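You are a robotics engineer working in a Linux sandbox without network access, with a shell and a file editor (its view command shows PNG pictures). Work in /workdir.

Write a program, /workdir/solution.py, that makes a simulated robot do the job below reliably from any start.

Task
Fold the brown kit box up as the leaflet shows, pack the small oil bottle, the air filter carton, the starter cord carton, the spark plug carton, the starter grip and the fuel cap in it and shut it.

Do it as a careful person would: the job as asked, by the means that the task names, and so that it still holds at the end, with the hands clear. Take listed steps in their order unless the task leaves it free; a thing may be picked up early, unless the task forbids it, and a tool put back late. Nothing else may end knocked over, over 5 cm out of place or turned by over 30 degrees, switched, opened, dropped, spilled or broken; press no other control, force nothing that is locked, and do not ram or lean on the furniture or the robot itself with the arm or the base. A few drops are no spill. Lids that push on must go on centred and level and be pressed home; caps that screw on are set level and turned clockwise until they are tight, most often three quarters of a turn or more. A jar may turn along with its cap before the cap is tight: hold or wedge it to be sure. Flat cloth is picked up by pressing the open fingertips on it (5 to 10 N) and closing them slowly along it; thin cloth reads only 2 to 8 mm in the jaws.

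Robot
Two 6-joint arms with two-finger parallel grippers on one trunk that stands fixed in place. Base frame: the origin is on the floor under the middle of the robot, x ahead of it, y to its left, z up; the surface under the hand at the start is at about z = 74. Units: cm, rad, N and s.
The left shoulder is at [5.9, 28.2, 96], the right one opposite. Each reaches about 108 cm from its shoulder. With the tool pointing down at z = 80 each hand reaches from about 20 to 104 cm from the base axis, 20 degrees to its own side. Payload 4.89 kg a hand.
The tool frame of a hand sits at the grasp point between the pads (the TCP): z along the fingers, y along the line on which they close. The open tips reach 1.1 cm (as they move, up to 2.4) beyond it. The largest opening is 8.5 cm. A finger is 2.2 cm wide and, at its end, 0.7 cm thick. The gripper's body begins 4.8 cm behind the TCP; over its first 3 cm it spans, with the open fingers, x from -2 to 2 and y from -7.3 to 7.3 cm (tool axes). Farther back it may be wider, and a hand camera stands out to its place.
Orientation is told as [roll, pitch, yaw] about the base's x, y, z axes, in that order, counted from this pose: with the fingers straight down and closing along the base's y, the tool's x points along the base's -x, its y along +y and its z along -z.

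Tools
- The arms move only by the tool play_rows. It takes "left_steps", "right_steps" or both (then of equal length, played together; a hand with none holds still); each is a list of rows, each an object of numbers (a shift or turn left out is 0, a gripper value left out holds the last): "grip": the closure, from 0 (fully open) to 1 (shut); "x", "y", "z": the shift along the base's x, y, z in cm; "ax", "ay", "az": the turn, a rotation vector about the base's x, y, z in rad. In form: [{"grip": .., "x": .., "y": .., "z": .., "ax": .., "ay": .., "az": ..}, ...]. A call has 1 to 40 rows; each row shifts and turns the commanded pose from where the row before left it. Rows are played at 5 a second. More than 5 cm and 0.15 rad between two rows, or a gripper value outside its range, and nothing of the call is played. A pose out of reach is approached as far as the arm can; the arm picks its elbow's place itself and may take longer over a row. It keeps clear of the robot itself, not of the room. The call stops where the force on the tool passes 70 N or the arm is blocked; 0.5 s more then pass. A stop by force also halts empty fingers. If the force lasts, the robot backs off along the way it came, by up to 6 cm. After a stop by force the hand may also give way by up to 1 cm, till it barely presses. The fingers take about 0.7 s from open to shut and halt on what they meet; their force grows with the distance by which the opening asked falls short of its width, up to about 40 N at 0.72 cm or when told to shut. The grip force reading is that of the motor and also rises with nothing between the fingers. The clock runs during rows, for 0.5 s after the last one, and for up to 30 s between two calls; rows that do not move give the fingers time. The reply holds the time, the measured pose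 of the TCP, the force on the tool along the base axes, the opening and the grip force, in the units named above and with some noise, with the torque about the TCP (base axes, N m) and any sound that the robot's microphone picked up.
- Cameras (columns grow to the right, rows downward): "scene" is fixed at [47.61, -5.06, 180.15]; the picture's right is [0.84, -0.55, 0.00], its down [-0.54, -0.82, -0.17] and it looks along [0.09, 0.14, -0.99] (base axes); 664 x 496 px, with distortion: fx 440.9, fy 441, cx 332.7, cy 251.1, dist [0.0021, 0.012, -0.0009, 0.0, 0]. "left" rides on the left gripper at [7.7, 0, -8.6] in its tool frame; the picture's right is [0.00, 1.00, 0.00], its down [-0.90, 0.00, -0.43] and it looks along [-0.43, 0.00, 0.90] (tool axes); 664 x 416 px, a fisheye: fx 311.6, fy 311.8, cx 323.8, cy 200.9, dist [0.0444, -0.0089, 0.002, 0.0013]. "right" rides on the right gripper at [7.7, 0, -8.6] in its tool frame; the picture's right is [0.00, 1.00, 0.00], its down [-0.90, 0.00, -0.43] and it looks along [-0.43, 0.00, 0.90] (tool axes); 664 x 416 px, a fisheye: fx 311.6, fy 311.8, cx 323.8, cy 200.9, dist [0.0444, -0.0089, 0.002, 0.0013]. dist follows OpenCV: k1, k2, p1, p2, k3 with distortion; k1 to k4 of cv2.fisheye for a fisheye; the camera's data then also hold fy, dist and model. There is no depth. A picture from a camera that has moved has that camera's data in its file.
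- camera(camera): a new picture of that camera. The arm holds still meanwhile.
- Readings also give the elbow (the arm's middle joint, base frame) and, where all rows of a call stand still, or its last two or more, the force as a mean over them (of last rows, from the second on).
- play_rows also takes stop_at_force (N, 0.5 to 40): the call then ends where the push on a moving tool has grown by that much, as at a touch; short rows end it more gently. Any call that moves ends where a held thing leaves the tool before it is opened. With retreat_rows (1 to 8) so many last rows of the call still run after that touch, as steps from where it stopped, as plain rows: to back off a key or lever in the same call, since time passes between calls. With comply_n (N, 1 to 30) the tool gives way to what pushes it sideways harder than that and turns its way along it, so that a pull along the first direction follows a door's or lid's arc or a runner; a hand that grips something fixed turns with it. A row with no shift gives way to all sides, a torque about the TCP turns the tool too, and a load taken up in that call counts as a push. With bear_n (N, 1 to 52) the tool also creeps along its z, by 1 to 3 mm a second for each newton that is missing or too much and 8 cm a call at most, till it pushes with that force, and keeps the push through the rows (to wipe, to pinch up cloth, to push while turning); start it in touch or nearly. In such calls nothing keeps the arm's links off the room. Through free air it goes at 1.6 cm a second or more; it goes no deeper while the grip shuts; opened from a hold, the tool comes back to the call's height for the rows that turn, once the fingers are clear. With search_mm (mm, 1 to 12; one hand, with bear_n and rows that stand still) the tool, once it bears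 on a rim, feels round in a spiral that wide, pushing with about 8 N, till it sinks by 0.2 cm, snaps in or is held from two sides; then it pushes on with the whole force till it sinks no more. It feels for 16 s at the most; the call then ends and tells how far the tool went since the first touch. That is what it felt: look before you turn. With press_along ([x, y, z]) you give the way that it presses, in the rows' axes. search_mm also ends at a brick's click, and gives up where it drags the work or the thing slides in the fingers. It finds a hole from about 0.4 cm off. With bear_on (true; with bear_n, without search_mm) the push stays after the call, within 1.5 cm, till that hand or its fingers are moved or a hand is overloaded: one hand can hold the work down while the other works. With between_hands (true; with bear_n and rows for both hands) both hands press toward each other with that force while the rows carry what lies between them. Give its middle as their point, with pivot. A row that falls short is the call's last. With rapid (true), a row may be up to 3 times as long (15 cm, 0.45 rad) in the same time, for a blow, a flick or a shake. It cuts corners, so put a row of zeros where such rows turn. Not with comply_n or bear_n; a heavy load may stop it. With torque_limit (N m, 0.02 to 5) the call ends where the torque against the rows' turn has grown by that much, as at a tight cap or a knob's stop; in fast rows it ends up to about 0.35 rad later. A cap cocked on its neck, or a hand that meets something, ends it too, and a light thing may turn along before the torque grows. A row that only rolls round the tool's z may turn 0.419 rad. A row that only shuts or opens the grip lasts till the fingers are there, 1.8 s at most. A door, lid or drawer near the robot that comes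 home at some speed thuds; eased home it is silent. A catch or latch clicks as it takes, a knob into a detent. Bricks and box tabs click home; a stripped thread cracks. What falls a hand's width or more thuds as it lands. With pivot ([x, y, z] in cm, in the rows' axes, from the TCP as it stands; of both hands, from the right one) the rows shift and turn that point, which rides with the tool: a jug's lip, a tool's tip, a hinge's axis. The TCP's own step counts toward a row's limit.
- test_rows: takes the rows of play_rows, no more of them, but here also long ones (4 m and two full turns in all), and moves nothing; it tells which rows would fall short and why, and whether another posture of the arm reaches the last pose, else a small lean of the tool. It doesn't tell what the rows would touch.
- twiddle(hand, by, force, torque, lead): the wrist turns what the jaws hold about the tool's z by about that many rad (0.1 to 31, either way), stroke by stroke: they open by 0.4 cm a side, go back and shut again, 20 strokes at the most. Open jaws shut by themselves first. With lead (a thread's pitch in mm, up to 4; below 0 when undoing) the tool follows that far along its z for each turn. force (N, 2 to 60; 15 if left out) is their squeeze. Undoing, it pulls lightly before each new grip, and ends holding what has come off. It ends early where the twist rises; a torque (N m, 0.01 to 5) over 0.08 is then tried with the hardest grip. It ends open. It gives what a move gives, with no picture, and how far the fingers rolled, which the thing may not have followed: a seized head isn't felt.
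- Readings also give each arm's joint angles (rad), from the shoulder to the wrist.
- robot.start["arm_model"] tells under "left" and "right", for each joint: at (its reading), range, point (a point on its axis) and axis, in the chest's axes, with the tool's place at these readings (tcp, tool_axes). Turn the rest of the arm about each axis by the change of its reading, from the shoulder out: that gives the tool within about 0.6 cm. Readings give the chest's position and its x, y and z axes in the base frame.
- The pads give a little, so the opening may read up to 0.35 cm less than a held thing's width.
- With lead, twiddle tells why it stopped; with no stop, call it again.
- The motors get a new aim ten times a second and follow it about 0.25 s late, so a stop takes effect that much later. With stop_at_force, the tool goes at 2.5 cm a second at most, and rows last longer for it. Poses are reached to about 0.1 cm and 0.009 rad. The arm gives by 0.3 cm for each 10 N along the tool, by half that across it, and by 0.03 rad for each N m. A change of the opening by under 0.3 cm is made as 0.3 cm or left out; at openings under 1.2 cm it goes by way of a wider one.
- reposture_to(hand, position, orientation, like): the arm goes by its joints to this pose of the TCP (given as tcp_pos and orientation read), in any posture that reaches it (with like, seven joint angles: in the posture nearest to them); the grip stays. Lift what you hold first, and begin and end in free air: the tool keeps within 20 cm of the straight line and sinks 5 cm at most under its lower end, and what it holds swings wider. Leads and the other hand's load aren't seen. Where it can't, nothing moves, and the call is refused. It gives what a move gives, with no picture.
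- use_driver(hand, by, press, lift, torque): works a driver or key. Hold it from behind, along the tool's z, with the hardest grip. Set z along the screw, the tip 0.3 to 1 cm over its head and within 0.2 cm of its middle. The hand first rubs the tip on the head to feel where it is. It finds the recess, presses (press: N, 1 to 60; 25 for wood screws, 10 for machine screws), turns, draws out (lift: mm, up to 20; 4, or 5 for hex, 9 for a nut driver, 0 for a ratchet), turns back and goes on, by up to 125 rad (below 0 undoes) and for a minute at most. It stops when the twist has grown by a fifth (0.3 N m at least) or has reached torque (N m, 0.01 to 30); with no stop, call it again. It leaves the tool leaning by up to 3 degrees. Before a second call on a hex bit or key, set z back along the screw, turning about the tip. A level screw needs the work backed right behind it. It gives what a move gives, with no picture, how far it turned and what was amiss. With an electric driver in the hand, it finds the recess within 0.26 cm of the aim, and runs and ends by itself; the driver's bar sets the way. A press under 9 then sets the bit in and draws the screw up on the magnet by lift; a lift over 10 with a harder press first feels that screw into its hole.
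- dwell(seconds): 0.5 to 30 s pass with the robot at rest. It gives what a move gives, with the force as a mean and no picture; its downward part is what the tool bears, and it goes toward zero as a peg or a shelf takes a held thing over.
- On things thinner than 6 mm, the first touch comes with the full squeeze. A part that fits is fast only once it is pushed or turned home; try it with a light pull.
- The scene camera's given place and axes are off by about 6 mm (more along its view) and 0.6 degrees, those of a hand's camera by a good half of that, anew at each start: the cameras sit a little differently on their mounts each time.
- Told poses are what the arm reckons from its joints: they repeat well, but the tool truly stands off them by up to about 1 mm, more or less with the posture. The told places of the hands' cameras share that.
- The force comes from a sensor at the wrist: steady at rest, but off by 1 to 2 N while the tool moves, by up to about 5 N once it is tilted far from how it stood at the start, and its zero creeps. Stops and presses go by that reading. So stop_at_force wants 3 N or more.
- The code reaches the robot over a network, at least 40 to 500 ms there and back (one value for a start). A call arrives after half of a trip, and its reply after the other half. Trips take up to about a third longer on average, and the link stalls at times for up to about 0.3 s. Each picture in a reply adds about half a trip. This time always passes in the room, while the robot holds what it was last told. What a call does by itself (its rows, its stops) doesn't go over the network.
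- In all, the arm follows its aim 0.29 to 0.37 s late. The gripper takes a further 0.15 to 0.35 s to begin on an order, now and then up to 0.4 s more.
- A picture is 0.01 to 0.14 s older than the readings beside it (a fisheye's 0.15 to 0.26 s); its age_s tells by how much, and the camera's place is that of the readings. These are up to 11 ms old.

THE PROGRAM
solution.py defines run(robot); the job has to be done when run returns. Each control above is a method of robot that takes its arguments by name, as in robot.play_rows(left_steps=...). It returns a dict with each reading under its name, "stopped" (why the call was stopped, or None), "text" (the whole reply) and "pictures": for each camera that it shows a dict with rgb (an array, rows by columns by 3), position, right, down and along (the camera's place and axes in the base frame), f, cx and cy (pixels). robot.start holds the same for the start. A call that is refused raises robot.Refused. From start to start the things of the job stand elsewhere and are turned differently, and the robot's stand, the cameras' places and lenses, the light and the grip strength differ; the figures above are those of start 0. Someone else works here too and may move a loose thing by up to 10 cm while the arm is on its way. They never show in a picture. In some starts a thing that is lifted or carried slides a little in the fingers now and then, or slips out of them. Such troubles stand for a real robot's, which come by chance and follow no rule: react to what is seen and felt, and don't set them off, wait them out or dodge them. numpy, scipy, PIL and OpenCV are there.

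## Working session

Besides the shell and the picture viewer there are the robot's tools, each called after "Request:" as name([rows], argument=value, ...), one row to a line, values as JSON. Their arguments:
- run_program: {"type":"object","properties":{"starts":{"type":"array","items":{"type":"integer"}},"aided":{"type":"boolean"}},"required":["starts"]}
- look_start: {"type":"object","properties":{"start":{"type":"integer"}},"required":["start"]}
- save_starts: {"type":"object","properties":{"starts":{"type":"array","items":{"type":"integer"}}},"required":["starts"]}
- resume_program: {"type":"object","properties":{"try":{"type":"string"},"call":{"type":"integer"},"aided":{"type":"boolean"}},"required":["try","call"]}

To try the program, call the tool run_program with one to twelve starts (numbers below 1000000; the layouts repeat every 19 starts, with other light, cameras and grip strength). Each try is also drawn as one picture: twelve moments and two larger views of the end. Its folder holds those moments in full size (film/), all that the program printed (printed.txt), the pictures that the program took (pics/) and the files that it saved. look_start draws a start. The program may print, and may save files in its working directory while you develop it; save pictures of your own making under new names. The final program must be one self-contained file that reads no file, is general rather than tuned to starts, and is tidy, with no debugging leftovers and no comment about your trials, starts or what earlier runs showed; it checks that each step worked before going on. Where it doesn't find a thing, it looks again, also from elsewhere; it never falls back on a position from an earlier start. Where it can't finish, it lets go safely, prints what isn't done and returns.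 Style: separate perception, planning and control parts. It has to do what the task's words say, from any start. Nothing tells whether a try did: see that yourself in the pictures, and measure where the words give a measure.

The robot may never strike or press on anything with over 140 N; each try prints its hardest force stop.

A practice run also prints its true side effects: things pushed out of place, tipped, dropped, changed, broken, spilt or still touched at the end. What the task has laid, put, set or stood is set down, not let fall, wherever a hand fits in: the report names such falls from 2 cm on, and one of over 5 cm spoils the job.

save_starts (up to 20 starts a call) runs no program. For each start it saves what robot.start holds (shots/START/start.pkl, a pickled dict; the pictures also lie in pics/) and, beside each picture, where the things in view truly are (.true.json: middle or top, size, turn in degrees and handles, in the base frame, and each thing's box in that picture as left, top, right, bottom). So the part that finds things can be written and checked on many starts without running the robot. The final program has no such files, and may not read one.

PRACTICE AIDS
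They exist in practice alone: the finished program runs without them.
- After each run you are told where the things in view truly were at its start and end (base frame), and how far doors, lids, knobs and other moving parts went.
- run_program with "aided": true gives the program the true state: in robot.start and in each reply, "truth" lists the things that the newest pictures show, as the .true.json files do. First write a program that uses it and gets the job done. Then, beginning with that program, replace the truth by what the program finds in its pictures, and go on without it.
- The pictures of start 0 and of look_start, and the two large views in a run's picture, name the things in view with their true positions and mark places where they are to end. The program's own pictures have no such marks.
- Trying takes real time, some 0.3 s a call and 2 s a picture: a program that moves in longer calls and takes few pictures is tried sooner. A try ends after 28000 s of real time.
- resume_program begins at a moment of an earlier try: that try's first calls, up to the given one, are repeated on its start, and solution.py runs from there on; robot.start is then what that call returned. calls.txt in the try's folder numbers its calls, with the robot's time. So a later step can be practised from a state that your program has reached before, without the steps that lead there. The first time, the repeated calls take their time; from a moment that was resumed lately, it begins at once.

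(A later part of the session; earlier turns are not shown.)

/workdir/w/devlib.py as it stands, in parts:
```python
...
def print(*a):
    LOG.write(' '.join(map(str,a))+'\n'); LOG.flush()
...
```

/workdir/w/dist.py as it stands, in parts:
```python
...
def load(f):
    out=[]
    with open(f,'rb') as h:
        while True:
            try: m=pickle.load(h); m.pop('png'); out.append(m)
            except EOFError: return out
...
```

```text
truly, at the start (base frame, cm): brown kit box middle [55.4, 10.7, 74.1], turned 169.0 degrees; small oil bottle middle [66.2, -25.4, 75.0], turned -119.0 degrees; brown kit box inside top [55.3, 10.6, 74.3], turned 169.0 degrees; air filter carton middle [61.3, 36.6, 75.0], turned 173.0 degrees; starter cord carton middle [78.8, 43.3, 75.0], turned 60.0 degrees; spark plug carton middle [51.5, 37.2, 75.1], turned 164.0 degrees; starter grip middle [82.2, -32.2, 74.9], turned -67.0 degrees; fuel cap middle [57.7, -36.4, 75.0], turned 24.0 degrees; brown kit box left lid wing middle [63.1, -12.5, 74.1], turned to 0.0 degrees (shut 90.0, open 0.0); brown kit box lid middle [51.2, -9.8, 74.1], turned to 0.0 degrees (shut 90.0, open 0.0); brown kit box lid flap middle [49.3, -19.3, 74.1], turned to 0.0 degrees (shut 90.0, open 0.0); brown kit box left back ear middle [66.2, -2.3, 74.1], turned to 0.0 degrees (shut 90.0, open 0.0); brown kit box back wall middle [53.2, 0.2, 74.1], turned to -0.0 degrees (shut 90.0, open 0.0); brown kit box right lid wing middle [39.2, -7.7, 74.1], turned to 0.0 degrees (shut 90.0, open 0.0); brown kit box left side middle [68.3, 8.1, 74.1], turned to 0.0 degrees (shut 90.0, open 0.0); brown kit box inner wall middle [58.7, 26.9, 74.1], turned to -0.0 degrees (shut 90.0, open 0.0)
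truly, at the end (base frame, cm): brown kit box middle [52.6, 7.6, 74.1], turned -179.0 degrees; brown kit box wall top middle [52.4, 15.5, 79.2], turned to 90.6 degrees (shut 90.0, open 0.0); brown kit box lid middle [52.6, 7.1, 79.1], turned to 91.7 degrees (shut 90.0, open 0.0); brown kit box lid flap middle [52.5, 14.7, 76.8], turned to 88.3 degrees (shut 90.0, open 0.0); brown kit box front wall middle [52.4, 15.8, 76.7], turned to 89.4 degrees (shut 90.0, open 0.0); brown kit box inner wall middle [52.4, 15.1, 76.7], turned to 88.6 degrees (shut 90.0, open 0.0); brown kit box back wall middle [52.7, -0.5, 76.7], turned to 89.4 degrees (shut 90.0, open 0.0); brown kit box right lid wing middle [42.5, 7.2, 77.1], turned to 94.1 degrees (shut 90.0, open 0.0); brown kit box right side middle [41.9, 7.5, 76.7], turned to 89.3 degrees (shut 90.0, open 0.0); brown kit box left side middle [63.2, 7.8, 76.7], turned to 89.3 degrees (shut 90.0, open 0.0); brown kit box right back ear middle [44.9, -0.3, 76.7], turned to 89.6 degrees (shut 90.0, open 0.0); box leaflet middle [89.1, 2.2, 87.3], turned -97.0 degrees
truly, parts that move: brown kit box left lid wing turns from 90 (shut) to 0 (open) degrees: 0 at the start, 0 to 166.3 on the way, 95.9 at the end; brown kit box lid turns from 90 (shut) to 0 (open) degrees: 0 at the start, -0.4 to 91.7 on the way, 91.7 at the end; brown kit box lid flap turns from 90 (shut) to 0 (open) degrees: 0 at the start, 0 to 122.6 on the way, 88.3 at the end; brown kit box left back ear turns from 90 (shut) to 0 (open) degrees: 0 at the start, -56.2 to 156.6 on the way, 89.6 at the end; brown kit box back wall turns from 90 (shut) to 0 (open) degrees: -0 at the start, -0.2 to 90.5 on the way, 89.4 at the end; brown kit box right lid wing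 turns from 90 (shut) to 0 (open) degrees: 0 at the start, 0 to 163.2 on the way, 94.1 at the end; brown kit box left side turns from 90 (shut) to 0 (open) degrees: 0 at the start, 0 to 154.3 on the way, 89.3 at the end; brown kit box inner wall turns from 90 (shut) to 0 (open) degrees: -0 at the start, -0 to 109.4 on the way, 88.6 at the end
The box is folded, packed and shut.

start 128: the program ran to its end; ended at 593 s after 230 calls; force stops 0; side effects: none; picture: runs/077_start128/film.png
truly, at the start (base frame, cm): brown kit box middle [70.7, 8.8, 74.1], turned -177.0 degrees; small oil bottle middle [60.9, -34.9, 75.0], turned 138.0 degrees; brown kit box inside top [70.7, 8.6, 74.3], turned -177.0 degrees; air filter carton middle [71.6, 36.2, 75.0], turned -86.0 degrees; starter cord carton middle [66.6, 48.0, 75.0], turned -164.0 degrees; spark plug carton middle [54.9, 40.0, 75.1], turned 32.0 degrees; starter grip middle [53.9, -22.1, 74.9], turned 113.0 degrees; fuel cap middle [88.2, -27.0, 75.0], turned 113.0 degrees; brown kit box right lid wing middle [59.8, -13.1, 74.1], turned to 0.0 degrees (shut 90.0, open 0.0); brown kit box right back ear middle [58.1, -2.6, 74.1], turned to 0.0 degrees (shut 90.0, open 0.0); brown kit box lid middle [71.9, -12.1, 74.1], turned to 0.0 degrees (shut 90.0, open 0.0); brown kit box lid flap middle [72.5, -21.9, 74.1], turned to 0.0 degrees (shut 90.0, open 0.0); brown kit box back wall middle [71.3, -1.9, 74.1], turned to -0.0 degrees (shut 90.0, open 0.0); brown kit box right side middle [57.5, 8.0, 74.1], turned to 0.0 degrees (shut 90.0, open 0.0); brown kit box inner wall middle [69.8, 25.2, 74.1], turned to -0.0 degrees (shut 90.0, open 0.0); brown kit box left lid wing middle [84.1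, -11.7, 74.1], turned to 0.0 degrees (shut 90.0, open 0.0)
truly, at the end (base frame, cm): brown kit box middle [62.5, 7.7, 74.1], turned -180.0 degrees; brown kit box wall top middle [62.4, 15.6, 79.3], turned to 89.2 degrees (shut 90.0, open 0.0); brown kit box lid middle [62.5, 7.2, 79.2], turned to 90.3 degrees (shut 90.0, open 0.0); brown kit box lid flap middle [62.4, 14.9, 77.1], turned to 89.9 degrees (shut 90.0, open 0.0); brown kit box inner wall middle [62.4, 15.2, 76.8], turned to 90.0 degrees (shut 90.0, open 0.0); brown kit box front wall middle [62.4, 15.9, 76.7], turned to 89.4 degrees (shut 90.0, open 0.0); brown kit box back wall middle [62.6, -0.4, 76.7], turned to 89.9 degrees (shut 90.0, open 0.0); brown kit box right lid wing middle [52.4, 7.5, 77.3], turned to 91.6 degrees (shut 90.0, open 0.0); brown kit box right side middle [51.8, 7.7, 76.7], turned to 89.2 degrees (shut 90.0, open 0.0); brown kit box left side middle [73.2, 7.8, 76.7], turned to 89.2 degrees (shut 90.0, open 0.0)
truly, parts that move: brown kit box right lid wing turns from 90 (shut) to 0 (open) degrees: 0 at the start, 0 to 159.5 on the way, 91.6 at the end; brown kit box right back ear turns from 90 (shut) to 0 (open) degrees: 0 at the start, -36.8 to 158.3 on the way, 89.6 at the end; brown kit box lid turns from 90 (shut) to 0 (open) degrees: 0 at the start, -0.3 to 90.3 on the way, 90.3 at the end; brown kit box lid flap turns from 90 (shut) to 0 (open) degrees: 0 at the start, 0 to 123.1 on the way, 89.9 at the end; brown kit box back wall turns from 90 (shut) to 0 (open) degrees: -0 at the start, -0.1 to 90.5 on the way, 89.9 at the end; brown kit box right side turns from 90 (shut) to 0 (open) degrees: 0 at the start, 0 to 149.1 on the way, 89.2 at the end; brown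 kit box inner wall turns from 90 (shut) to 0 (open) degrees: -0 at the start, -0 to 108.8 on the way, 90 at the end; brown kit box left lid wing turns from 90 (shut) to 0 (open) degrees: 0 at the start, 0 to 169.6 on the way, 98 at the end
The box is folded, packed and shut.

start 129: the program ran to its end; ended at 633 s after 241 calls; force stops 0; side effects: none; picture: runs/077_start129/film.png
truly, at the start (base frame, cm): brown kit box middle [55.2, -2.7, 74.1], turned -168.0 degrees; small oil bottle middle [41.1, -27.2, 75.0], turned 154.0 degrees; brown kit box inside top [55.2, -2.8, 74.3], turned -168.0 degrees; air filter carton middle [42.8, 35.9, 75.0], turned 148.0 degrees; starter cord carton middle [64.4, 40.8, 75.0], turned 111.0 degrees; spark plug carton middle [53.7, 35.1, 75.1], turned 10.0 degrees; starter grip middle [48.6, -43.2, 74.9], turned 166.0 degrees; fuel cap middle [40.9, -38.2, 75.0], turned -31.0 degrees; brown kit box right lid wing middle [47.8, -26.0, 74.1], turned to 0.0 degrees (shut 90.0, open 0.0); brown kit box lid middle [59.6, -23.1, 74.1], turned to 0.0 degrees (shut 90.0, open 0.0); brown kit box inner wall middle [51.7, 13.4, 74.1], turned to -0.0 degrees (shut 90.0, open 0.0); brown kit box wall top middle [52.3, 10.6, 74.1], turned to -0.0 degrees (shut 90.0, open 0.0); brown kit box left front ear middle [65.8, 10.7, 74.1], turned to -0.0 degrees (shut 90.0, open 0.0); brown kit box lid flap middle [61.7, -32.6, 74.1], turned to 0.0 degrees (shut 90.0, open 0.0); brown kit box front wall middle [52.9, 7.8, 74.1], turned to -0.0 degrees (shut 90.0, open 0.0); brown kit box back wall middle [57.5, -13.1, 74.1], turned to -0.0 degrees (shut 90.0, open 0.0)
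truly, at the end (base frame, cm): brown kit box wall top middle [47.8, 7.5, 79.2], turned to 91.9 degrees (shut 90.0, open 0.0); brown kit box lid middle [47.8, -1.0, 79.1], turned to 93.2 degrees (shut 90.0, open 0.0); brown kit box lid flap middle [47.8, 6.7, 76.9], turned to 86.5 degrees (shut 90.0, open 0.0); brown kit box front wall middle [47.8, 7.9, 76.7], turned to 89.4 degrees (shut 90.0, open 0.0); brown kit box inner wall middle [47.8, 7.1, 76.7], turned to 87.3 degrees (shut 90.0, open 0.0); brown kit box back wall middle [47.8, -8.6, 76.7], turned to 87.6 degrees (shut 90.0, open 0.0); brown kit box right lid wing middle [37.7, -0.8, 77.2], turned to 91.7 degrees (shut 90.0, open 0.0); brown kit box right side middle [37.1, -0.4, 76.7], turned to 89.4 degrees (shut 90.0, open 0.0); brown kit box left side middle [58.5, -0.3, 76.7], turned to 89.6 degrees (shut 90.0, open 0.0); box leaflet middle [84.6, 0.1, 87.3], turned -89.0 degrees
truly, parts that move: brown kit box right lid wing turns from 90 (shut) to 0 (open) degrees: 0 at the start, 0 to 160.1 on the way, 91.7 at the end; brown kit box lid turns from 90 (shut) to 0 (open) degrees: 0 at the start, -0.3 to 93.2 on the way, 93.2 at the end; brown kit box inner wall turns from 90 (shut) to 0 (open) degrees: -0 at the start, -1.1 to 108.6 on the way, 87.3 at the end; brown kit box wall top turns from 90 (shut) to 0 (open) degrees: -0 at the start, -0.1 to 97.5 on the way, 91.9 at the end; brown kit box left front ear turns from 90 (shut) to 0 (open) degrees: -0 at the start, -59.8 to 158.7 on the way, 89.6 at the end; brown kit box lid flap turns from 90 (shut) to 0 (open) degrees: 0 at the start, 0 to 120.3 on the way, 86.5 at the end; brown kit box front wall turns from 90 (shut) to 0 (open) degrees: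 -0 at the start, -0.1 to 90.5 on the way, 89.4 at the end; brown kit box back wall turns from 90 (shut) to 0 (open) degrees: -0 at the start, -0.1 to 90.5 on the way, 87.6 at the end
The box is folded, packed and shut.

start 130: the program ran to its end; ended at 651 s after 257 calls; force stops 0; side effects: none; picture: runs/077_start130/film.png
truly, at the start (base frame, cm): brown kit box middle [74.1, -6.5, 74.1], turned 22.0 degrees; small oil bottle middle [67.9, -31.9, 75.0], turned -151.0 degrees; brown kit box inside top [74.0, -6.3, 74.3], turned 22.0 degrees; air filter carton middle [72.5, 53.1, 75.0], turned 77.0 degrees; starter cord carton middle [80.3, 41.0, 75.0], turned 154.0 degrees; spark plug carton middle [60.0, 43.5, 75.1], turned -44.0 degrees; starter grip middle [57.3, -27.4, 74.9], turned -34.0 degrees; fuel cap middle [93.4, -27.9, 75.0], turned 100.0 degrees; brown kit box lid flap middle [62.4, 21.9, 74.1], turned to 0.0 degrees (shut 90.0, open 0.0); brown kit box right lid wing middle [77.2, 17.8, 74.1], turned to 0.0 degrees (shut 90.0, open 0.0); brown kit box lid middle [66.1, 12.9, 74.1], turned to 0.0 degrees (shut 90.0, open 0.0); brown kit box left side middle [61.8, -11.5, 74.1], turned to 0.0 degrees (shut 90.0, open 0.0); brown kit box left back ear middle [57.8, -1.6, 74.1], turned to 0.0 degrees (shut 90.0, open 0.0); brown kit box left front ear middle [65.9, -21.4, 74.1], turned to -0.0 degrees (shut 90.0, open 0.0); brown kit box left lid wing middle [54.7, 8.6, 74.1], turned to 0.0 degrees (shut 90.0, open 0.0); brown kit box right back ear middle [82.2, 8.4, 74.1], turned to 0.0 degrees (shut 90.0, open 0.0)
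truly, at the end (base frame, cm): brown kit box wall top middle [63.5, -15.1, 79.2], turned to 90.9 degrees (shut 90.0, open 0.0); brown kit box lid middle [63.5, -6.5, 79.2], turned to 92.9 degrees (shut 90.0, open 0.0); brown kit box lid flap middle [63.5, -14.3, 77.0], turned to 86.6 degrees (shut 90.0, open 0.0); brown kit box front wall middle [63.5, -15.4, 76.7], turned to 89.4 degrees (shut 90.0, open 0.0); brown kit box inner wall middle [63.5, -14.7, 76.7], turned to 88.5 degrees (shut 90.0, open 0.0); brown kit box back wall middle [63.4, 1.0, 76.7], turned to 87.6 degrees (shut 90.0, open 0.0); brown kit box left lid wing middle [53.4, -6.9, 77.2], turned to 93.8 degrees (shut 90.0, open 0.0); brown kit box right side middle [74.1, -7.2, 76.7], turned to 89.3 degrees (shut 90.0, open 0.0); brown kit box left side middle [52.8, -7.3, 76.7], turned to 89.3 degrees (shut 90.0, open 0.0); brown kit box left back ear middle [55.6, 0.6, 76.7], turned to 89.4 degrees (shut 90.0, open 0.0)
truly, parts that move: brown kit box lid flap turns from 90 (shut) to 0 (open) degrees: 0 at the start, 0 to 119.2 on the way, 86.6 at the end; brown kit box right lid wing turns from 90 (shut) to 0 (open) degrees: 0 at the start, 0 to 164.8 on the way, 95.1 at the end; brown kit box lid turns from 90 (shut) to 0 (open) degrees: 0 at the start, -0.3 to 92.9 on the way, 92.9 at the end; brown kit box left side turns from 90 (shut) to 0 (open) degrees: 0 at the start, 0 to 152 on the way, 89.3 at the end; brown kit box left back ear turns from 90 (shut) to 0 (open) degrees: 0 at the start, -48.3 to 158.8 on the way, 89.4 at the end; brown kit box left front ear turns from 90 (shut) to 0 (open) degrees: -0 at the start, -48.3 to 157.4 on the way, 89.6 at the end; brown kit box left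 lid wing turns from 90 (shut) to 0 (open) degrees: 0 at the start, 0 to 163.6 on the way, 93.8 at the end; brown kit box right back ear turns from 90 (shut) to 0 (open) degrees: 0 at the start, -39.4 to 160.3 on the way, 89.4 at the end
The box is folded, packed and shut.

start 131: the program ran to its end; ended at 627 s after 251 calls; force stops 0; side effects: none; picture: runs/077_start131/film.png
truly, at the start (base frame, cm): brown kit box middle [74.3, -5.8, 74.1], turned -164.0 degrees; small oil bottle middle [75.1, -48.9, 75.0], turned -97.0 degrees; brown kit box inside top [74.3, -6.0, 74.3], turned -164.0 degrees; air filter carton middle [87.3, 24.4, 75.0], turned 102.0 degrees; starter cord carton middle [55.8, 32.2, 75.0], turned -1.0 degrees; spark plug carton middle [96.6, 30.0, 75.1], turned 126.0 degrees; starter grip middle [54.5, -26.7, 74.9], turned 87.0 degrees; fuel cap middle [82.2, -42.7, 75.0], turned 102.0 degrees; brown kit box inner wall middle [69.7, 10.0, 74.1], turned to -0.0 degrees (shut 90.0, open 0.0); brown kit box right lid wing middle [68.5, -29.6, 74.1], turned to 0.0 degrees (shut 90.0, open 0.0); brown kit box wall top middle [70.5, 7.2, 74.1], turned to -0.0 degrees (shut 90.0, open 0.0); brown kit box right back ear middle [64.6, -19.8, 74.1], turned to 0.0 degrees (shut 90.0, open 0.0); brown kit box front wall middle [71.3, 4.5, 74.1], turned to -0.0 degrees (shut 90.0, open 0.0); brown kit box lid middle [80.1, -25.9, 74.1], turned to 0.0 degrees (shut 90.0, open 0.0); brown kit box back wall middle [77.3, -16.1, 74.1], turned to -0.0 degrees (shut 90.0, open 0.0); brown kit box lid flap middle [82.8, -35.3, 74.1], turned to 0.0 degrees (shut 90.0, open 0.0)
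truly, at the end (base frame, cm): brown kit box middle [62.9, -0.3, 74.1], turned 180.0 degrees; brown kit box wall top middle [62.9, 7.5, 79.3], turned to 89.7 degrees (shut 90.0, open 0.0); brown kit box lid middle [62.9, -0.8, 79.2], turned to 90.3 degrees (shut 90.0, open 0.0); brown kit box lid flap middle [62.9, 6.8, 77.1], turned to 89.8 degrees (shut 90.0, open 0.0); brown kit box inner wall middle [62.9, 7.2, 76.8], turned to 89.5 degrees (shut 90.0, open 0.0); brown kit box front wall middle [62.9, 7.9, 76.7], turned to 89.4 degrees (shut 90.0, open 0.0); brown kit box back wall middle [62.9, -8.5, 76.7], turned to 89.8 degrees (shut 90.0, open 0.0); brown kit box right side middle [52.2, -0.3, 76.7], turned to 89.2 degrees (shut 90.0, open 0.0); brown kit box left side middle [73.6, -0.3, 76.7], turned to 89.2 degrees (shut 90.0, open 0.0)
truly, parts that move: brown kit box inner wall turns from 90 (shut) to 0 (open) degrees: -0 at the start, -0 to 109.3 on the way, 89.5 at the end; brown kit box right lid wing turns from 90 (shut) to 0 (open) degrees: 0 at the start, 0 to 164.2 on the way, 94 at the end; brown kit box wall top turns from 90 (shut) to 0 (open) degrees: -0 at the start, -0.2 to 97.8 on the way, 89.7 at the end; brown kit box right back ear turns from 90 (shut) to 0 (open) degrees: 0 at the start, -49 to 158.4 on the way, 89.6 at the end; brown kit box front wall turns from 90 (shut) to 0 (open) degrees: -0 at the start, -0.1 to 90.5 on the way, 89.4 at the end; brown kit box lid turns from 90 (shut) to 0 (open) degrees: 0 at the start, -0.3 to 90.3 on the way, 90.3 at the end; brown kit box back wall turns from 90 (shut) to 0 (open) degrees: -0 at the start, -0.1 to 90.5 on the way, 89.8 at the end; brown kit box lid flap turns from 90 (shut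) to 0 (open) degrees: 0 at the start, 0 to 120.6 on the way, 89.8 at the end
The box is folded, packed and shut.

start 132: the program ran to its end; ended at 586 s after 226 calls; force stops 0; side effects: none; picture: runs/077_start132/film.png
truly, at the start (base frame, cm): brown kit box middle [69.0, 6.2, 74.1], turned 175.0 degrees; small oil bottle middle [70.5, -35.7, 75.0], turned 114.0 degrees; brown kit box inside top [69.0, 6.0, 74.3], turned 175.0 degrees; air filter carton middle [70.9, 35.7, 75.0], turned 154.0 degrees; starter cord carton middle [59.3, 51.8, 75.0], turned -42.0 degrees; spark plug carton middle [89.4, 43.6, 75.1], turned 46.0 degrees; starter grip middle [87.1, -21.6, 74.9], turned -12.0 degrees; fuel cap middle [87.7, -34.8, 75.0], turned -120.0 degrees; brown kit box inner wall middle [70.3, 22.6, 74.1], turned to -0.0 degrees (shut 90.0, open 0.0); brown kit box wall top middle [70.1, 19.7, 74.1], turned to -0.0 degrees (shut 90.0, open 0.0); brown kit box lid flap middle [66.5, -24.4, 74.1], turned to 0.0 degrees (shut 90.0, open 0.0); brown kit box right front ear middle [56.7, 18.0, 74.1], turned to -0.0 degrees (shut 90.0, open 0.0); brown kit box front wall middle [69.8, 16.9, 74.1], turned to -0.0 degrees (shut 90.0, open 0.0); brown kit box lid middle [67.3, -14.7, 74.1], turned to 0.0 degrees (shut 90.0, open 0.0); brown kit box right lid wing middle [55.1, -14.0, 74.1], turned to 0.0 degrees (shut 90.0, open 0.0); brown kit box left lid wing middle [79.4, -16.0, 74.1], turned to 0.0 degrees (shut 90.0, open 0.0)
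truly, at the end (base frame, cm): brown kit box middle [63.6, 6.3, 74.1], turned 180.0 degrees; brown kit box inside top [63.6, 6.1, 74.3], turned 180.0 degrees; brown kit box wall top middle [63.7, 14.1, 79.3], turned to 90.1 degrees (shut 90.0, open 0.0); brown kit box lid middle [63.6, 5.8, 79.1], turned to 91.4 degrees (shut 90.0, open 0.0); brown kit box lid flap middle [63.7, 13.4, 76.8], turned to 88.6 degrees (shut 90.0, open 0.0); brown kit box front wall middle [63.7, 14.5, 76.7], turned to 89.4 degrees (shut 90.0, open 0.0); brown kit box inner wall middle [63.7, 13.8, 76.7], turned to 89.3 degrees (shut 90.0, open 0.0); brown kit box back wall middle [63.6, -1.9, 76.7], turned to 89.9 degrees (shut 90.0, open 0.0); brown kit box right lid wing middle [53.5, 6.1, 77.1], turned to 92.4 degrees (shut 90.0, open 0.0); brown kit box left side middle [74.3, 6.2, 76.7], turned to 89.3 degrees (shut 90.0, open 0.0); brown kit box right side middle [52.9, 6.4, 76.7], turned to 89.3 degrees (shut 90.0, open 0.0); box leaflet middle [98.7, 16.7, 87.3], turned -90.0 degrees
truly, parts that move: brown kit box inner wall turns from 90 (shut) to 0 (open) degrees: -0 at the start, -0 to 109.4 on the way, 89.3 at the end; brown kit box wall top turns from 90 (shut) to 0 (open) degrees: -0 at the start, -0 to 97.5 on the way, 90.1 at the end; brown kit box lid flap turns from 90 (shut) to 0 (open) degrees: 0 at the start, 0 to 120.6 on the way, 88.6 at the end; brown kit box right front ear turns from 90 (shut) to 0 (open) degrees: -0 at the start, -46.7 to 157.8 on the way, 89.6 at the end; brown kit box front wall turns from 90 (shut) to 0 (open) degrees: -0 at the start, -0.1 to 90.5 on the way, 89.4 at the end; brown kit box lid turns from 90 (shut) to 0 (open) degrees: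 0 at the start, -0.4 to 91.4 on the way, 91.4 at the end; brown kit box right lid wing turns from 90 (shut) to 0 (open) degrees: 0 at the start, 0 to 160.9 on the way, 92.4 at the end; brown kit box left lid wing turns from 90 (shut) to 0 (open) degrees: 0 at the start, 0 to 164.8 on the way, 95.1 at the end
The box is folded, packed and shut.

start 133: the program ran to its end; ended at 672 s after 254 calls; force stops 0; side effects: none; picture: runs/077_start133/film.png
truly, at the start (base frame, cm): brown kit box middle [68.6, 5.3, 74.1], turned -144.0 degrees; small oil bottle middle [61.6, -22.2, 75.0], turned 160.0 degrees; brown kit box inside top [68.7, 5.2, 74.3], turned -144.0 degrees; air filter carton middle [68.3, 42.8, 75.0], turned -172.0 degrees; starter cord carton middle [58.7, 36.1, 75.0], turned 86.0 degrees; spark plug carton middle [75.8, 30.7, 75.1], turned 69.0 degrees; starter grip middle [61.5, -40.6, 74.9], turned 167.0 degrees; fuel cap middle [52.4, -13.2, 75.0], turned -36.0 degrees; brown kit box right back ear middle [64.2, -11.1, 74.1], turned to 0.0 degrees (shut 90.0, open 0.0); brown kit box right lid wing middle [71.3, -19.0, 74.1], turned to 0.0 degrees (shut 90.0, open 0.0); brown kit box back wall middle [74.9, -3.4, 74.1], turned to -0.0 degrees (shut 90.0, open 0.0); brown kit box right side middle [57.9, -2.5, 74.1], turned to 0.0 degrees (shut 90.0, open 0.0); brown kit box lid middle [80.9, -11.6, 74.1], turned to 0.0 degrees (shut 90.0, open 0.0); brown kit box left front ear middle [72.8, 21.8, 74.1], turned to -0.0 degrees (shut 90.0, open 0.0); brown kit box lid flap middle [86.7, -19.4, 74.1], turned to 0.0 degrees (shut 90.0, open 0.0); brown kit box inner wall middle [58.8, 18.5, 74.1], turned to -0.0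 degrees (shut 90.0, open 0.0)
truly, at the end (base frame, cm): brown kit box middle [63.1, 6.7, 74.1], turned -180.0 degrees; brown kit box wall top middle [63.1, 14.5, 79.3], turned to 89.6 degrees (shut 90.0, open 0.0); brown kit box lid middle [63.1, 6.0, 79.3], turned to 92.0 degrees (shut 90.0, open 0.0); brown kit box lid flap middle [63.1, 13.7, 77.3], turned to 87.6 degrees (shut 90.0, open 0.0); brown kit box inner wall middle [63.1, 14.2, 76.8], turned to 89.6 degrees (shut 90.0, open 0.0); brown kit box front wall middle [63.1, 14.9, 76.7], turned to 89.4 degrees (shut 90.0, open 0.0); brown kit box back wall middle [63.2, -1.6, 76.7], turned to 87.5 degrees (shut 90.0, open 0.0); brown kit box right lid wing middle [53.1, 6.3, 77.3], turned to 93.7 degrees (shut 90.0, open 0.0); brown kit box right side middle [52.5, 6.7, 76.7], turned to 89.3 degrees (shut 90.0, open 0.0); brown kit box left side middle [73.8, 6.7, 76.7], turned to 89.3 degrees (shut 90.0, open 0.0)
truly, parts that move: brown kit box right back ear turns from 90 (shut) to 0 (open) degrees: 0 at the start, -50.9 to 158.4 on the way, 89.4 at the end; brown kit box right lid wing turns from 90 (shut) to 0 (open) degrees: 0 at the start, 0 to 162.9 on the way, 93.7 at the end; brown kit box back wall turns from 90 (shut) to 0 (open) degrees: -0 at the start, -0.1 to 90.5 on the way, 87.5 at the end; brown kit box right side turns from 90 (shut) to 0 (open) degrees: 0 at the start, 0 to 152.7 on the way, 89.3 at the end; brown kit box lid turns from 90 (shut) to 0 (open) degrees: 0 at the start, -0.3 to 92 on the way, 92 at the end; brown kit box left front ear turns from 90 (shut) to 0 (open) degrees: -0 at the start, -45.3 to 157.4 on the way, 89.6 at the end; brown kit box lid flap turns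 from 90 (shut) to 0 (open) degrees: 0 at the start, 0 to 124.1 on the way, 87.6 at the end; brown kit box inner wall turns from 90 (shut) to 0 (open) degrees: -0 at the start, -0 to 108.8 on the way, 89.6 at the end
The box is folded, packed and shut.

start 134: the program ran to its end; ended at 598 s after 230 calls; force stops 0; side effects: none; picture: runs/077_start134/film.png
truly, at the start (base frame, cm): brown kit box middle [68.8, 8.1, 74.1], turned -176.0 degrees; small oil bottle middle [52.2, -22.7, 75.0], turned 149.0 degrees; brown kit box inside top [68.8, 8.0, 74.3], turned -176.0 degrees; air filter carton middle [66.3, 44.5, 75.0], turned 85.0 degrees; starter cord carton middle [68.0, 34.6, 75.0], turned 164.0 degrees; spark plug carton middle [53.7, 37.6, 75.1], turned 40.0 degrees; starter grip middle [59.1, -34.7, 74.9], turned 82.0 degrees; fuel cap middle [86.4, -24.9, 75.0], turned 152.0 degrees; brown kit box inner wall middle [67.7, 24.6, 74.1], turned to -0.0 degrees (shut 90.0, open 0.0); brown kit box wall top middle [67.9, 21.7, 74.1], turned to -0.0 degrees (shut 90.0, open 0.0); brown kit box front wall middle [68.1, 18.8, 74.1], turned to -0.0 degrees (shut 90.0, open 0.0); brown kit box right lid wing middle [58.1, -13.9, 74.1], turned to 0.0 degrees (shut 90.0, open 0.0); brown kit box left front ear middle [81.2, 19.8, 74.1], turned to -0.0 degrees (shut 90.0, open 0.0); brown kit box lid middle [70.2, -12.7, 74.1], turned to 0.0 degrees (shut 90.0, open 0.0); brown kit box lid flap middle [70.9, -22.5, 74.1], turned to 0.0 degrees (shut 90.0, open 0.0); brown kit box right back ear middle [56.3, -3.4, 74.1], turned to 0.0 degrees (shut 90.0, open 0.0)
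truly, at the end (base frame, cm): brown kit box wall top middle [58.3, 15.9, 79.2], turned to 91.1 degrees (shut 90.0, open 0.0); brown kit box lid middle [58.4, 7.4, 79.3], turned to 92.1 degrees (shut 90.0, open 0.0); brown kit box lid flap middle [58.3, 15.1, 77.2], turned to 87.4 degrees (shut 90.0, open 0.0); brown kit box front wall middle [58.3, 16.2, 76.7], turned to 89.4 degrees (shut 90.0, open 0.0); brown kit box inner wall middle [58.3, 15.5, 76.7], turned to 88.2 degrees (shut 90.0, open 0.0); brown kit box back wall middle [58.6, -0.2, 76.7], turned to 87.5 degrees (shut 90.0, open 0.0); brown kit box right lid wing middle [48.4, 7.5, 77.3], turned to 94.6 degrees (shut 90.0, open 0.0); brown kit box left side middle [69.1, 8.3, 76.7], turned to 89.3 degrees (shut 90.0, open 0.0); brown kit box right side middle [47.7, 7.9, 76.7], turned to 89.4 degrees (shut 90.0, open 0.0)
truly, parts that move: brown kit box inner wall turns from 90 (shut) to 0 (open) degrees: -0 at the start, -0.9 to 108.9 on the way, 88.2 at the end; brown kit box wall top turns from 90 (shut) to 0 (open) degrees: -0 at the start, -0 to 97.6 on the way, 91.1 at the end; brown kit box front wall turns from 90 (shut) to 0 (open) degrees: -0 at the start, -0 to 90.5 on the way, 89.4 at the end; brown kit box right lid wing turns from 90 (shut) to 0 (open) degrees: 0 at the start, 0 to 164.5 on the way, 94.6 at the end; brown kit box left front ear turns from 90 (shut) to 0 (open) degrees: -0 at the start, -33.8 to 159.1 on the way, 89.6 at the end; brown kit box lid turns from 90 (shut) to 0 (open) degrees: 0 at the start, -0.4 to 92.1 on the way, 92.1 at the end; brown kit box lid flap turns from 90 (shut) to 0 (open) degrees: 0 at the start, 0 to 123.8 on the way, 87.4 at the end; brown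 kit box right back ear turns from 90 (shut) to 0 (open) degrees: 0 at the start, -55.8 to 158.4 on the way, 89.4 at the end
The box is folded, packed and shut.

start 135: the program ran to its end; ended at 707 s after 273 calls; force stops 0; side effects: none; picture: runs/077_start135/film.png
truly, at the start (base frame, cm): brown kit box middle [66.2, 12.3, 74.1], turned 145.0 degrees; small oil bottle middle [70.7, -21.9, 75.0], turned 117.0 degrees; brown kit box inside top [66.1, 12.1, 74.3], turned 145.0 degrees; air filter carton middle [79.7, 44.1, 75.0], turned -143.0 degrees; starter cord carton middle [58.0, 36.5, 75.0], turned -25.0 degrees; spark plug carton middle [50.0, 48.6, 75.1], turned -77.0 degrees; starter grip middle [91.0, -29.2, 74.9], turned -140.0 degrees; fuel cap middle [76.5, -33.9, 75.0], turned 28.0 degrees; brown kit box lid flap middle [48.8, -13.0, 74.1], turned to 0.0 degrees (shut 90.0, open 0.0); brown kit box left lid wing middle [64.1, -12.1, 74.1], turned to 0.0 degrees (shut 90.0, open 0.0); brown kit box lid middle [54.3, -5.0, 74.1], turned to 0.0 degrees (shut 90.0, open 0.0); brown kit box right front ear middle [61.4, 28.6, 74.1], turned to -0.0 degrees (shut 90.0, open 0.0); brown kit box right lid wing middle [44.1, 1.7, 74.1], turned to 0.0 degrees (shut 90.0, open 0.0); brown kit box back wall middle [60.1, 3.4, 74.1], turned to -0.0 degrees (shut 90.0, open 0.0); brown kit box left back ear middle [71.0, -4.0, 74.1], turned to 0.0 degrees (shut 90.0, open 0.0); brown kit box wall top middle [73.9, 23.5, 74.1], turned to -0.0 degrees (shut 90.0, open 0.0)
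truly, at the end (base frame, cm): brown kit box middle [57.7, 7.6, 74.1], turned -179.0 degrees; brown kit box wall top middle [57.6, 15.5, 79.2], turned to 91.3 degrees (shut 90.0, open 0.0); brown kit box lid middle [57.7, 6.9, 79.3], turned to 92.2 degrees (shut 90.0, open 0.0); brown kit box lid flap middle [57.6, 14.7, 77.2], turned to 87.5 degrees (shut 90.0, open 0.0); brown kit box front wall middle [57.6, 15.8, 76.7], turned to 89.4 degrees (shut 90.0, open 0.0); brown kit box inner wall middle [57.6, 15.1, 76.7], turned to 87.9 degrees (shut 90.0, open 0.0); brown kit box back wall middle [57.8, -0.6, 76.7], turned to 87.5 degrees (shut 90.0, open 0.0); brown kit box right lid wing middle [47.6, 7.1, 77.3], turned to 94.3 degrees (shut 90.0, open 0.0); brown kit box left side middle [68.4, 7.8, 76.7], turned to 89.3 degrees (shut 90.0, open 0.0); brown kit box right side middle [47.0, 7.5, 76.7], turned to 89.3 degrees (shut 90.0, open 0.0)
truly, parts that move: brown kit box lid flap turns from 90 (shut) to 0 (open) degrees: 0 at the start, 0 to 123.2 on the way, 87.5 at the end; brown kit box left lid wing turns from 90 (shut) to 0 (open) degrees: 0 at the start, 0 to 165 on the way, 95.4 at the end; brown kit box lid turns from 90 (shut) to 0 (open) degrees: 0 at the start, -0.3 to 92.2 on the way, 92.2 at the end; brown kit box right front ear turns from 90 (shut) to 0 (open) degrees: -0 at the start, -58.3 to 158.3 on the way, 89.6 at the end; brown kit box right lid wing turns from 90 (shut) to 0 (open) degrees: 0 at the start, 0 to 163.6 on the way, 94.3 at the end; brown kit box back wall turns from 90 (shut) to 0 (open) degrees: -0 at the start, -0.1 to 90.5 on the way, 87.5 at the end; brown kit box left back ear turns from 90 (shut) to 0 (open) degrees: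 0 at the start, -54.9 to 158.3 on the way, 89.4 at the end; brown kit box wall top turns from 90 (shut) to 0 (open) degrees: -0 at the start, -0 to 97.6 on the way, 91.3 at the end
The box is folded, packed and shut.
```

View /workdir/runs/077_start126/film.png

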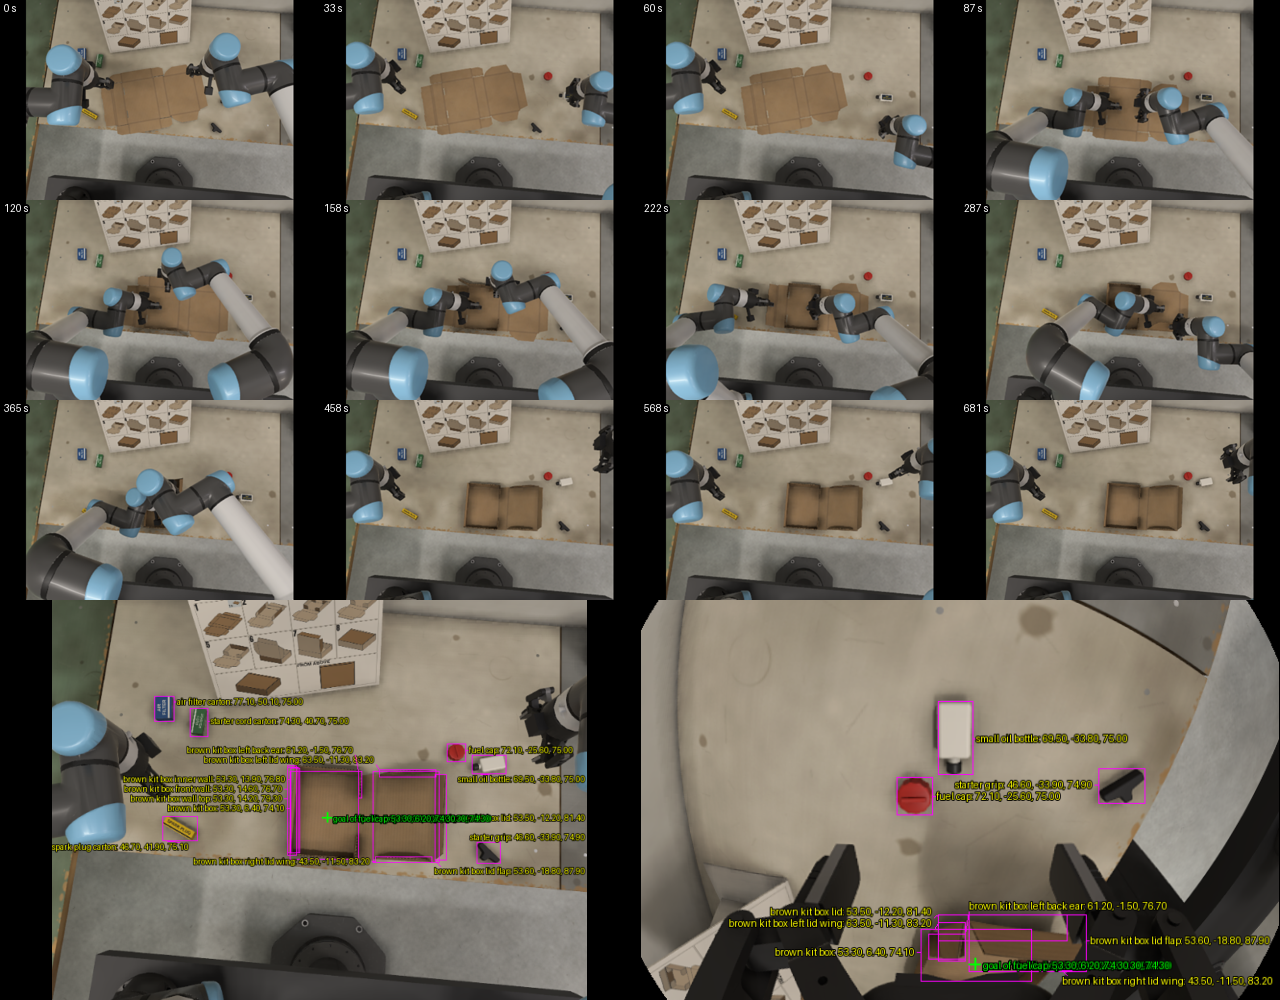

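```bash
cd /workdir && ls runs/077_start126 runs/077_start126/pics | head -150 | tr '\n' ' '; echo; sed -n '150,282p' runs/077_start126/calls.txt | cut -c1-170
```

```text
runs/077_start126: calls.txt film film.png pics printed.txt solution.py  runs/077_start126/pics: 000_left.json 000_left.png 000_right.json 000_right.png 000_scene.json 000_scene.png 003_left.json 003_left.png 004_right.json 004_right.png 007_left.json 007_left.png 008_right.json 008_right.png 010_left.json 010_left.png 011_right.json 011_right.png 015_right.json 015_right.png 030_right.json 030_right.png 047_left.json 047_left.png 048_right.json 048_right.png 053_right.json 053_right.png 077_right.json 077_right.png 080_right.json 080_right.png 088_right.json 088_right.png 094_left.json 094_left.png 102_left.json 102_left.png 122_left.json 122_left.png 124_left.json 124_left.png 125_right.json 125_right.png 150_right.json 150_right.png 161_right.json 161_right.png 169_right.json 169_right.png 171_left.json 171_left.png 172_right.json 172_right.png 176_right.json 176_right.png 183_left.json 183_left.png 184_right.json 184_right.png 188_left.json 188_left.png 189_right.json 189_right.png 191_left.json 191_left.png 192_right.json 192_right.png 194_left.json 194_left.png 195_right.json 195_right.png 199_right.json 199_right.png 202_right.json 202_right.png 205_left.json 205_left.png 206_right.json 206_right.png 208_left.json 208_left.png 209_right.json 209_right.png 211_left.json 211_left.png 212_right.json 212_right.png 216_right.json 216_right.png 219_right.json 219_right.png 222_left.json 222_left.png 223_right.json 223_right.png 225_left.json 225_left.png 226_right.json 226_right.png 229_left.json 229_left.png 230_right.json 230_right.png 233_right.json 233_right.png 236_right.json 236_right.png 240_left.json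 240_left.png 241_right.json 241_right.png 243_left.json 243_left.png 244_right.json 244_right.png 246_left.json 246_left.png 247_right.json 247_right.png 250_right.json 250_right.png 253_right.json 253_right.png 257_left.json 257_left.png 258_right.json 258_right.png 260_left.json 260_left.png 261_right.json 261_right.png 263_left.json 263_left.png 264_right.json 264_right.png 267_right.json 267_right.png 271_right.json 271_right.png 274_left.json 
150 398.3 s camera
151 399.5 s play_rows
152 405.6 s play_rows
153 405.8 s camera
154 406.0 s camera
155 409.8 s play_rows
156 409.9 s camera
157 410.1 s camera
158 414.0 s play_rows
159 414.1 s camera
160 414.3 s camera
161 422.8 s play_rows
162 427.2 s play_rows
163 427.3 s camera
164 428.5 s play_rows
165 432.3 s play_rows
166 432.4 s camera
167 434.3 s play_rows
168 440.8 s play_rows
169 440.9 s camera
170 441.1 s camera
171 445.0 s play_rows
172 445.1 s camera
173 445.3 s camera
174 449.1 s play_rows
175 449.2 s camera
176 449.4 s camera
177 457.8 s play_rows
178 462.1 s play_rows
179 462.3 s camera
180 463.5 s play_rows
181 467.2 s play_rows
182 467.4 s camera
183 469.3 s play_rows
184 475.8 s play_rows
185 476.0 s camera
186 476.2 s camera
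187 480.0 s play_rows
188 480.1 s camera
189 480.3 s camera
190 484.2 s play_rows
191 484.3 s camera
192 484.5 s camera
193 492.6 s play_rows
194 496.9 s play_rows
195 497.1 s camera
196 498.3 s play_rows
197 502.0 s play_rows
198 502.2 s camera
199 504.0 s play_rows
200 510.6 s play_rows
201 510.7 s camera
202 510.9 s camera
203 514.7 s play_rows
204 514.9 s camera
205 515.1 s camera
206 518.9 s play_rows
207 519.0 s camera
208 519.2 s camera
209 527.2 s play_rows
210 531.6 s play_rows
211 531.7 s camera
212 532.9 s play_rows
213 536.7 s play_rows
214 536.8 s camera
215 538.7 s play_rows
216 545.2 s play_rows
217 545.4 s camera
218 545.7 s camera
219 549.6 s play_rows
220 549.7 s camera
221 549.9 s camera
222 553.7 s play_rows
223 553.8 s camera
224 554.0 s camera
225 562.1 s play_rows
226 566.4 s play_rows
227 566.6 s camera
228 567.8 s play_rows
229 571.5 s play_rows
230 571.7 s camera
231 573.5 s play_rows
232 580.0 s play_rows
233 580.1 s camera
234 580.3 s camera
235 584.1 s play_rows
236 584.3 s camera
237 584.5 s camera
238 588.3 s play_rows
239 588.4 s camera
240 588.6 s camera
241 596.9 s play_rows
242 601.2 s play_rows
243 601.4 s camera
244 602.6 s play_rows
245 606.3 s play_rows
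246 606.5 s camera
247 608.3 s play_rows
248 614.9 s play_rows
249 615.0 s camera
250 615.2 s camera
251 619.1 s play_rows
252 619.2 s camera
253 619.4 s camera
254 623.2 s play_rows
255 623.3 s camera
256 623.5 s camera
257 631.2 s play_rows
258 635.6 s play_rows
259 635.8 s camera
260 637.0 s play_rows
261 640.7 s play_rows
262 640.9 s camera
263 642.7 s play_rows
264 649.2 s play_rows
265 649.4 s camera
266 649.6 s camera
267 653.4 s play_rows
268 653.5 s camera
269 653.7 s camera
270 657.5 s play_rows
271 657.7 s camera
272 657.9 s camera
273 666.0 s play_rows
274 670.4 s play_rows
275 670.5 s camera
276 671.8 s play_rows
277 675.5 s play_rows
278 675.6 s camera
279 678.1 s play_rows
280 681.0 s play_rows
```

```bash
cd /workdir && sed -n '128,150p' runs/077_start126/calls.txt | tr '\n' ';'; python - <<'E'
import cv2,numpy as np,json
d='runs/077_start126/pics/'
ims=[cv2.imread(d+n+'.png') for n in ('176_right','183_left','184_right','199_right','202_right','219_right')]
cv2.imwrite('w/r.png',np.vstack([np.hstack(ims[:2]),np.hstack(ims[2:4]),np.hstack(ims[4:])]))
print(json.load(open(d+'176_right.json')))
E
```

```text
128 345.9 s play_rows;129 346.1 s camera;130 348.5 s play_rows;131 349.6 s play_rows;132 356.0 s play_rows;133 364.8 s play_rows;134 368.7 s play_rows;135 372.7 s play_rows;136 372.8 s camera;137 378.1 s play_rows;138 378.2 s camera;139 378.4 s camera;140 381.3 s play_rows;141 384.9 s play_rows;142 385.0 s camera;143 387.4 s play_rows;144 389.3 s play_rows;145 391.9 s play_rows;146 393.7 s play_rows;147 395.1 s play_rows;148 398.0 s play_rows;149 398.1 s camera;150 398.3 s camera;{'position': [61.54, -42.44, 95.47], 'right': [-1.0, -0.0034, -0.0004], 'down': [-0.0033, 0.8998, 0.4364], 'along': [-0.0012, 0.4364, -0.8998], 'f': 311.6, 'cx': 323.8, 'cy':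 200.9, 'fy': 311.8, 'dist': [0.0444, -0.0089, 0.002, 0.0013], 'model': 'fisheye', 'age_s': 0.234}
```

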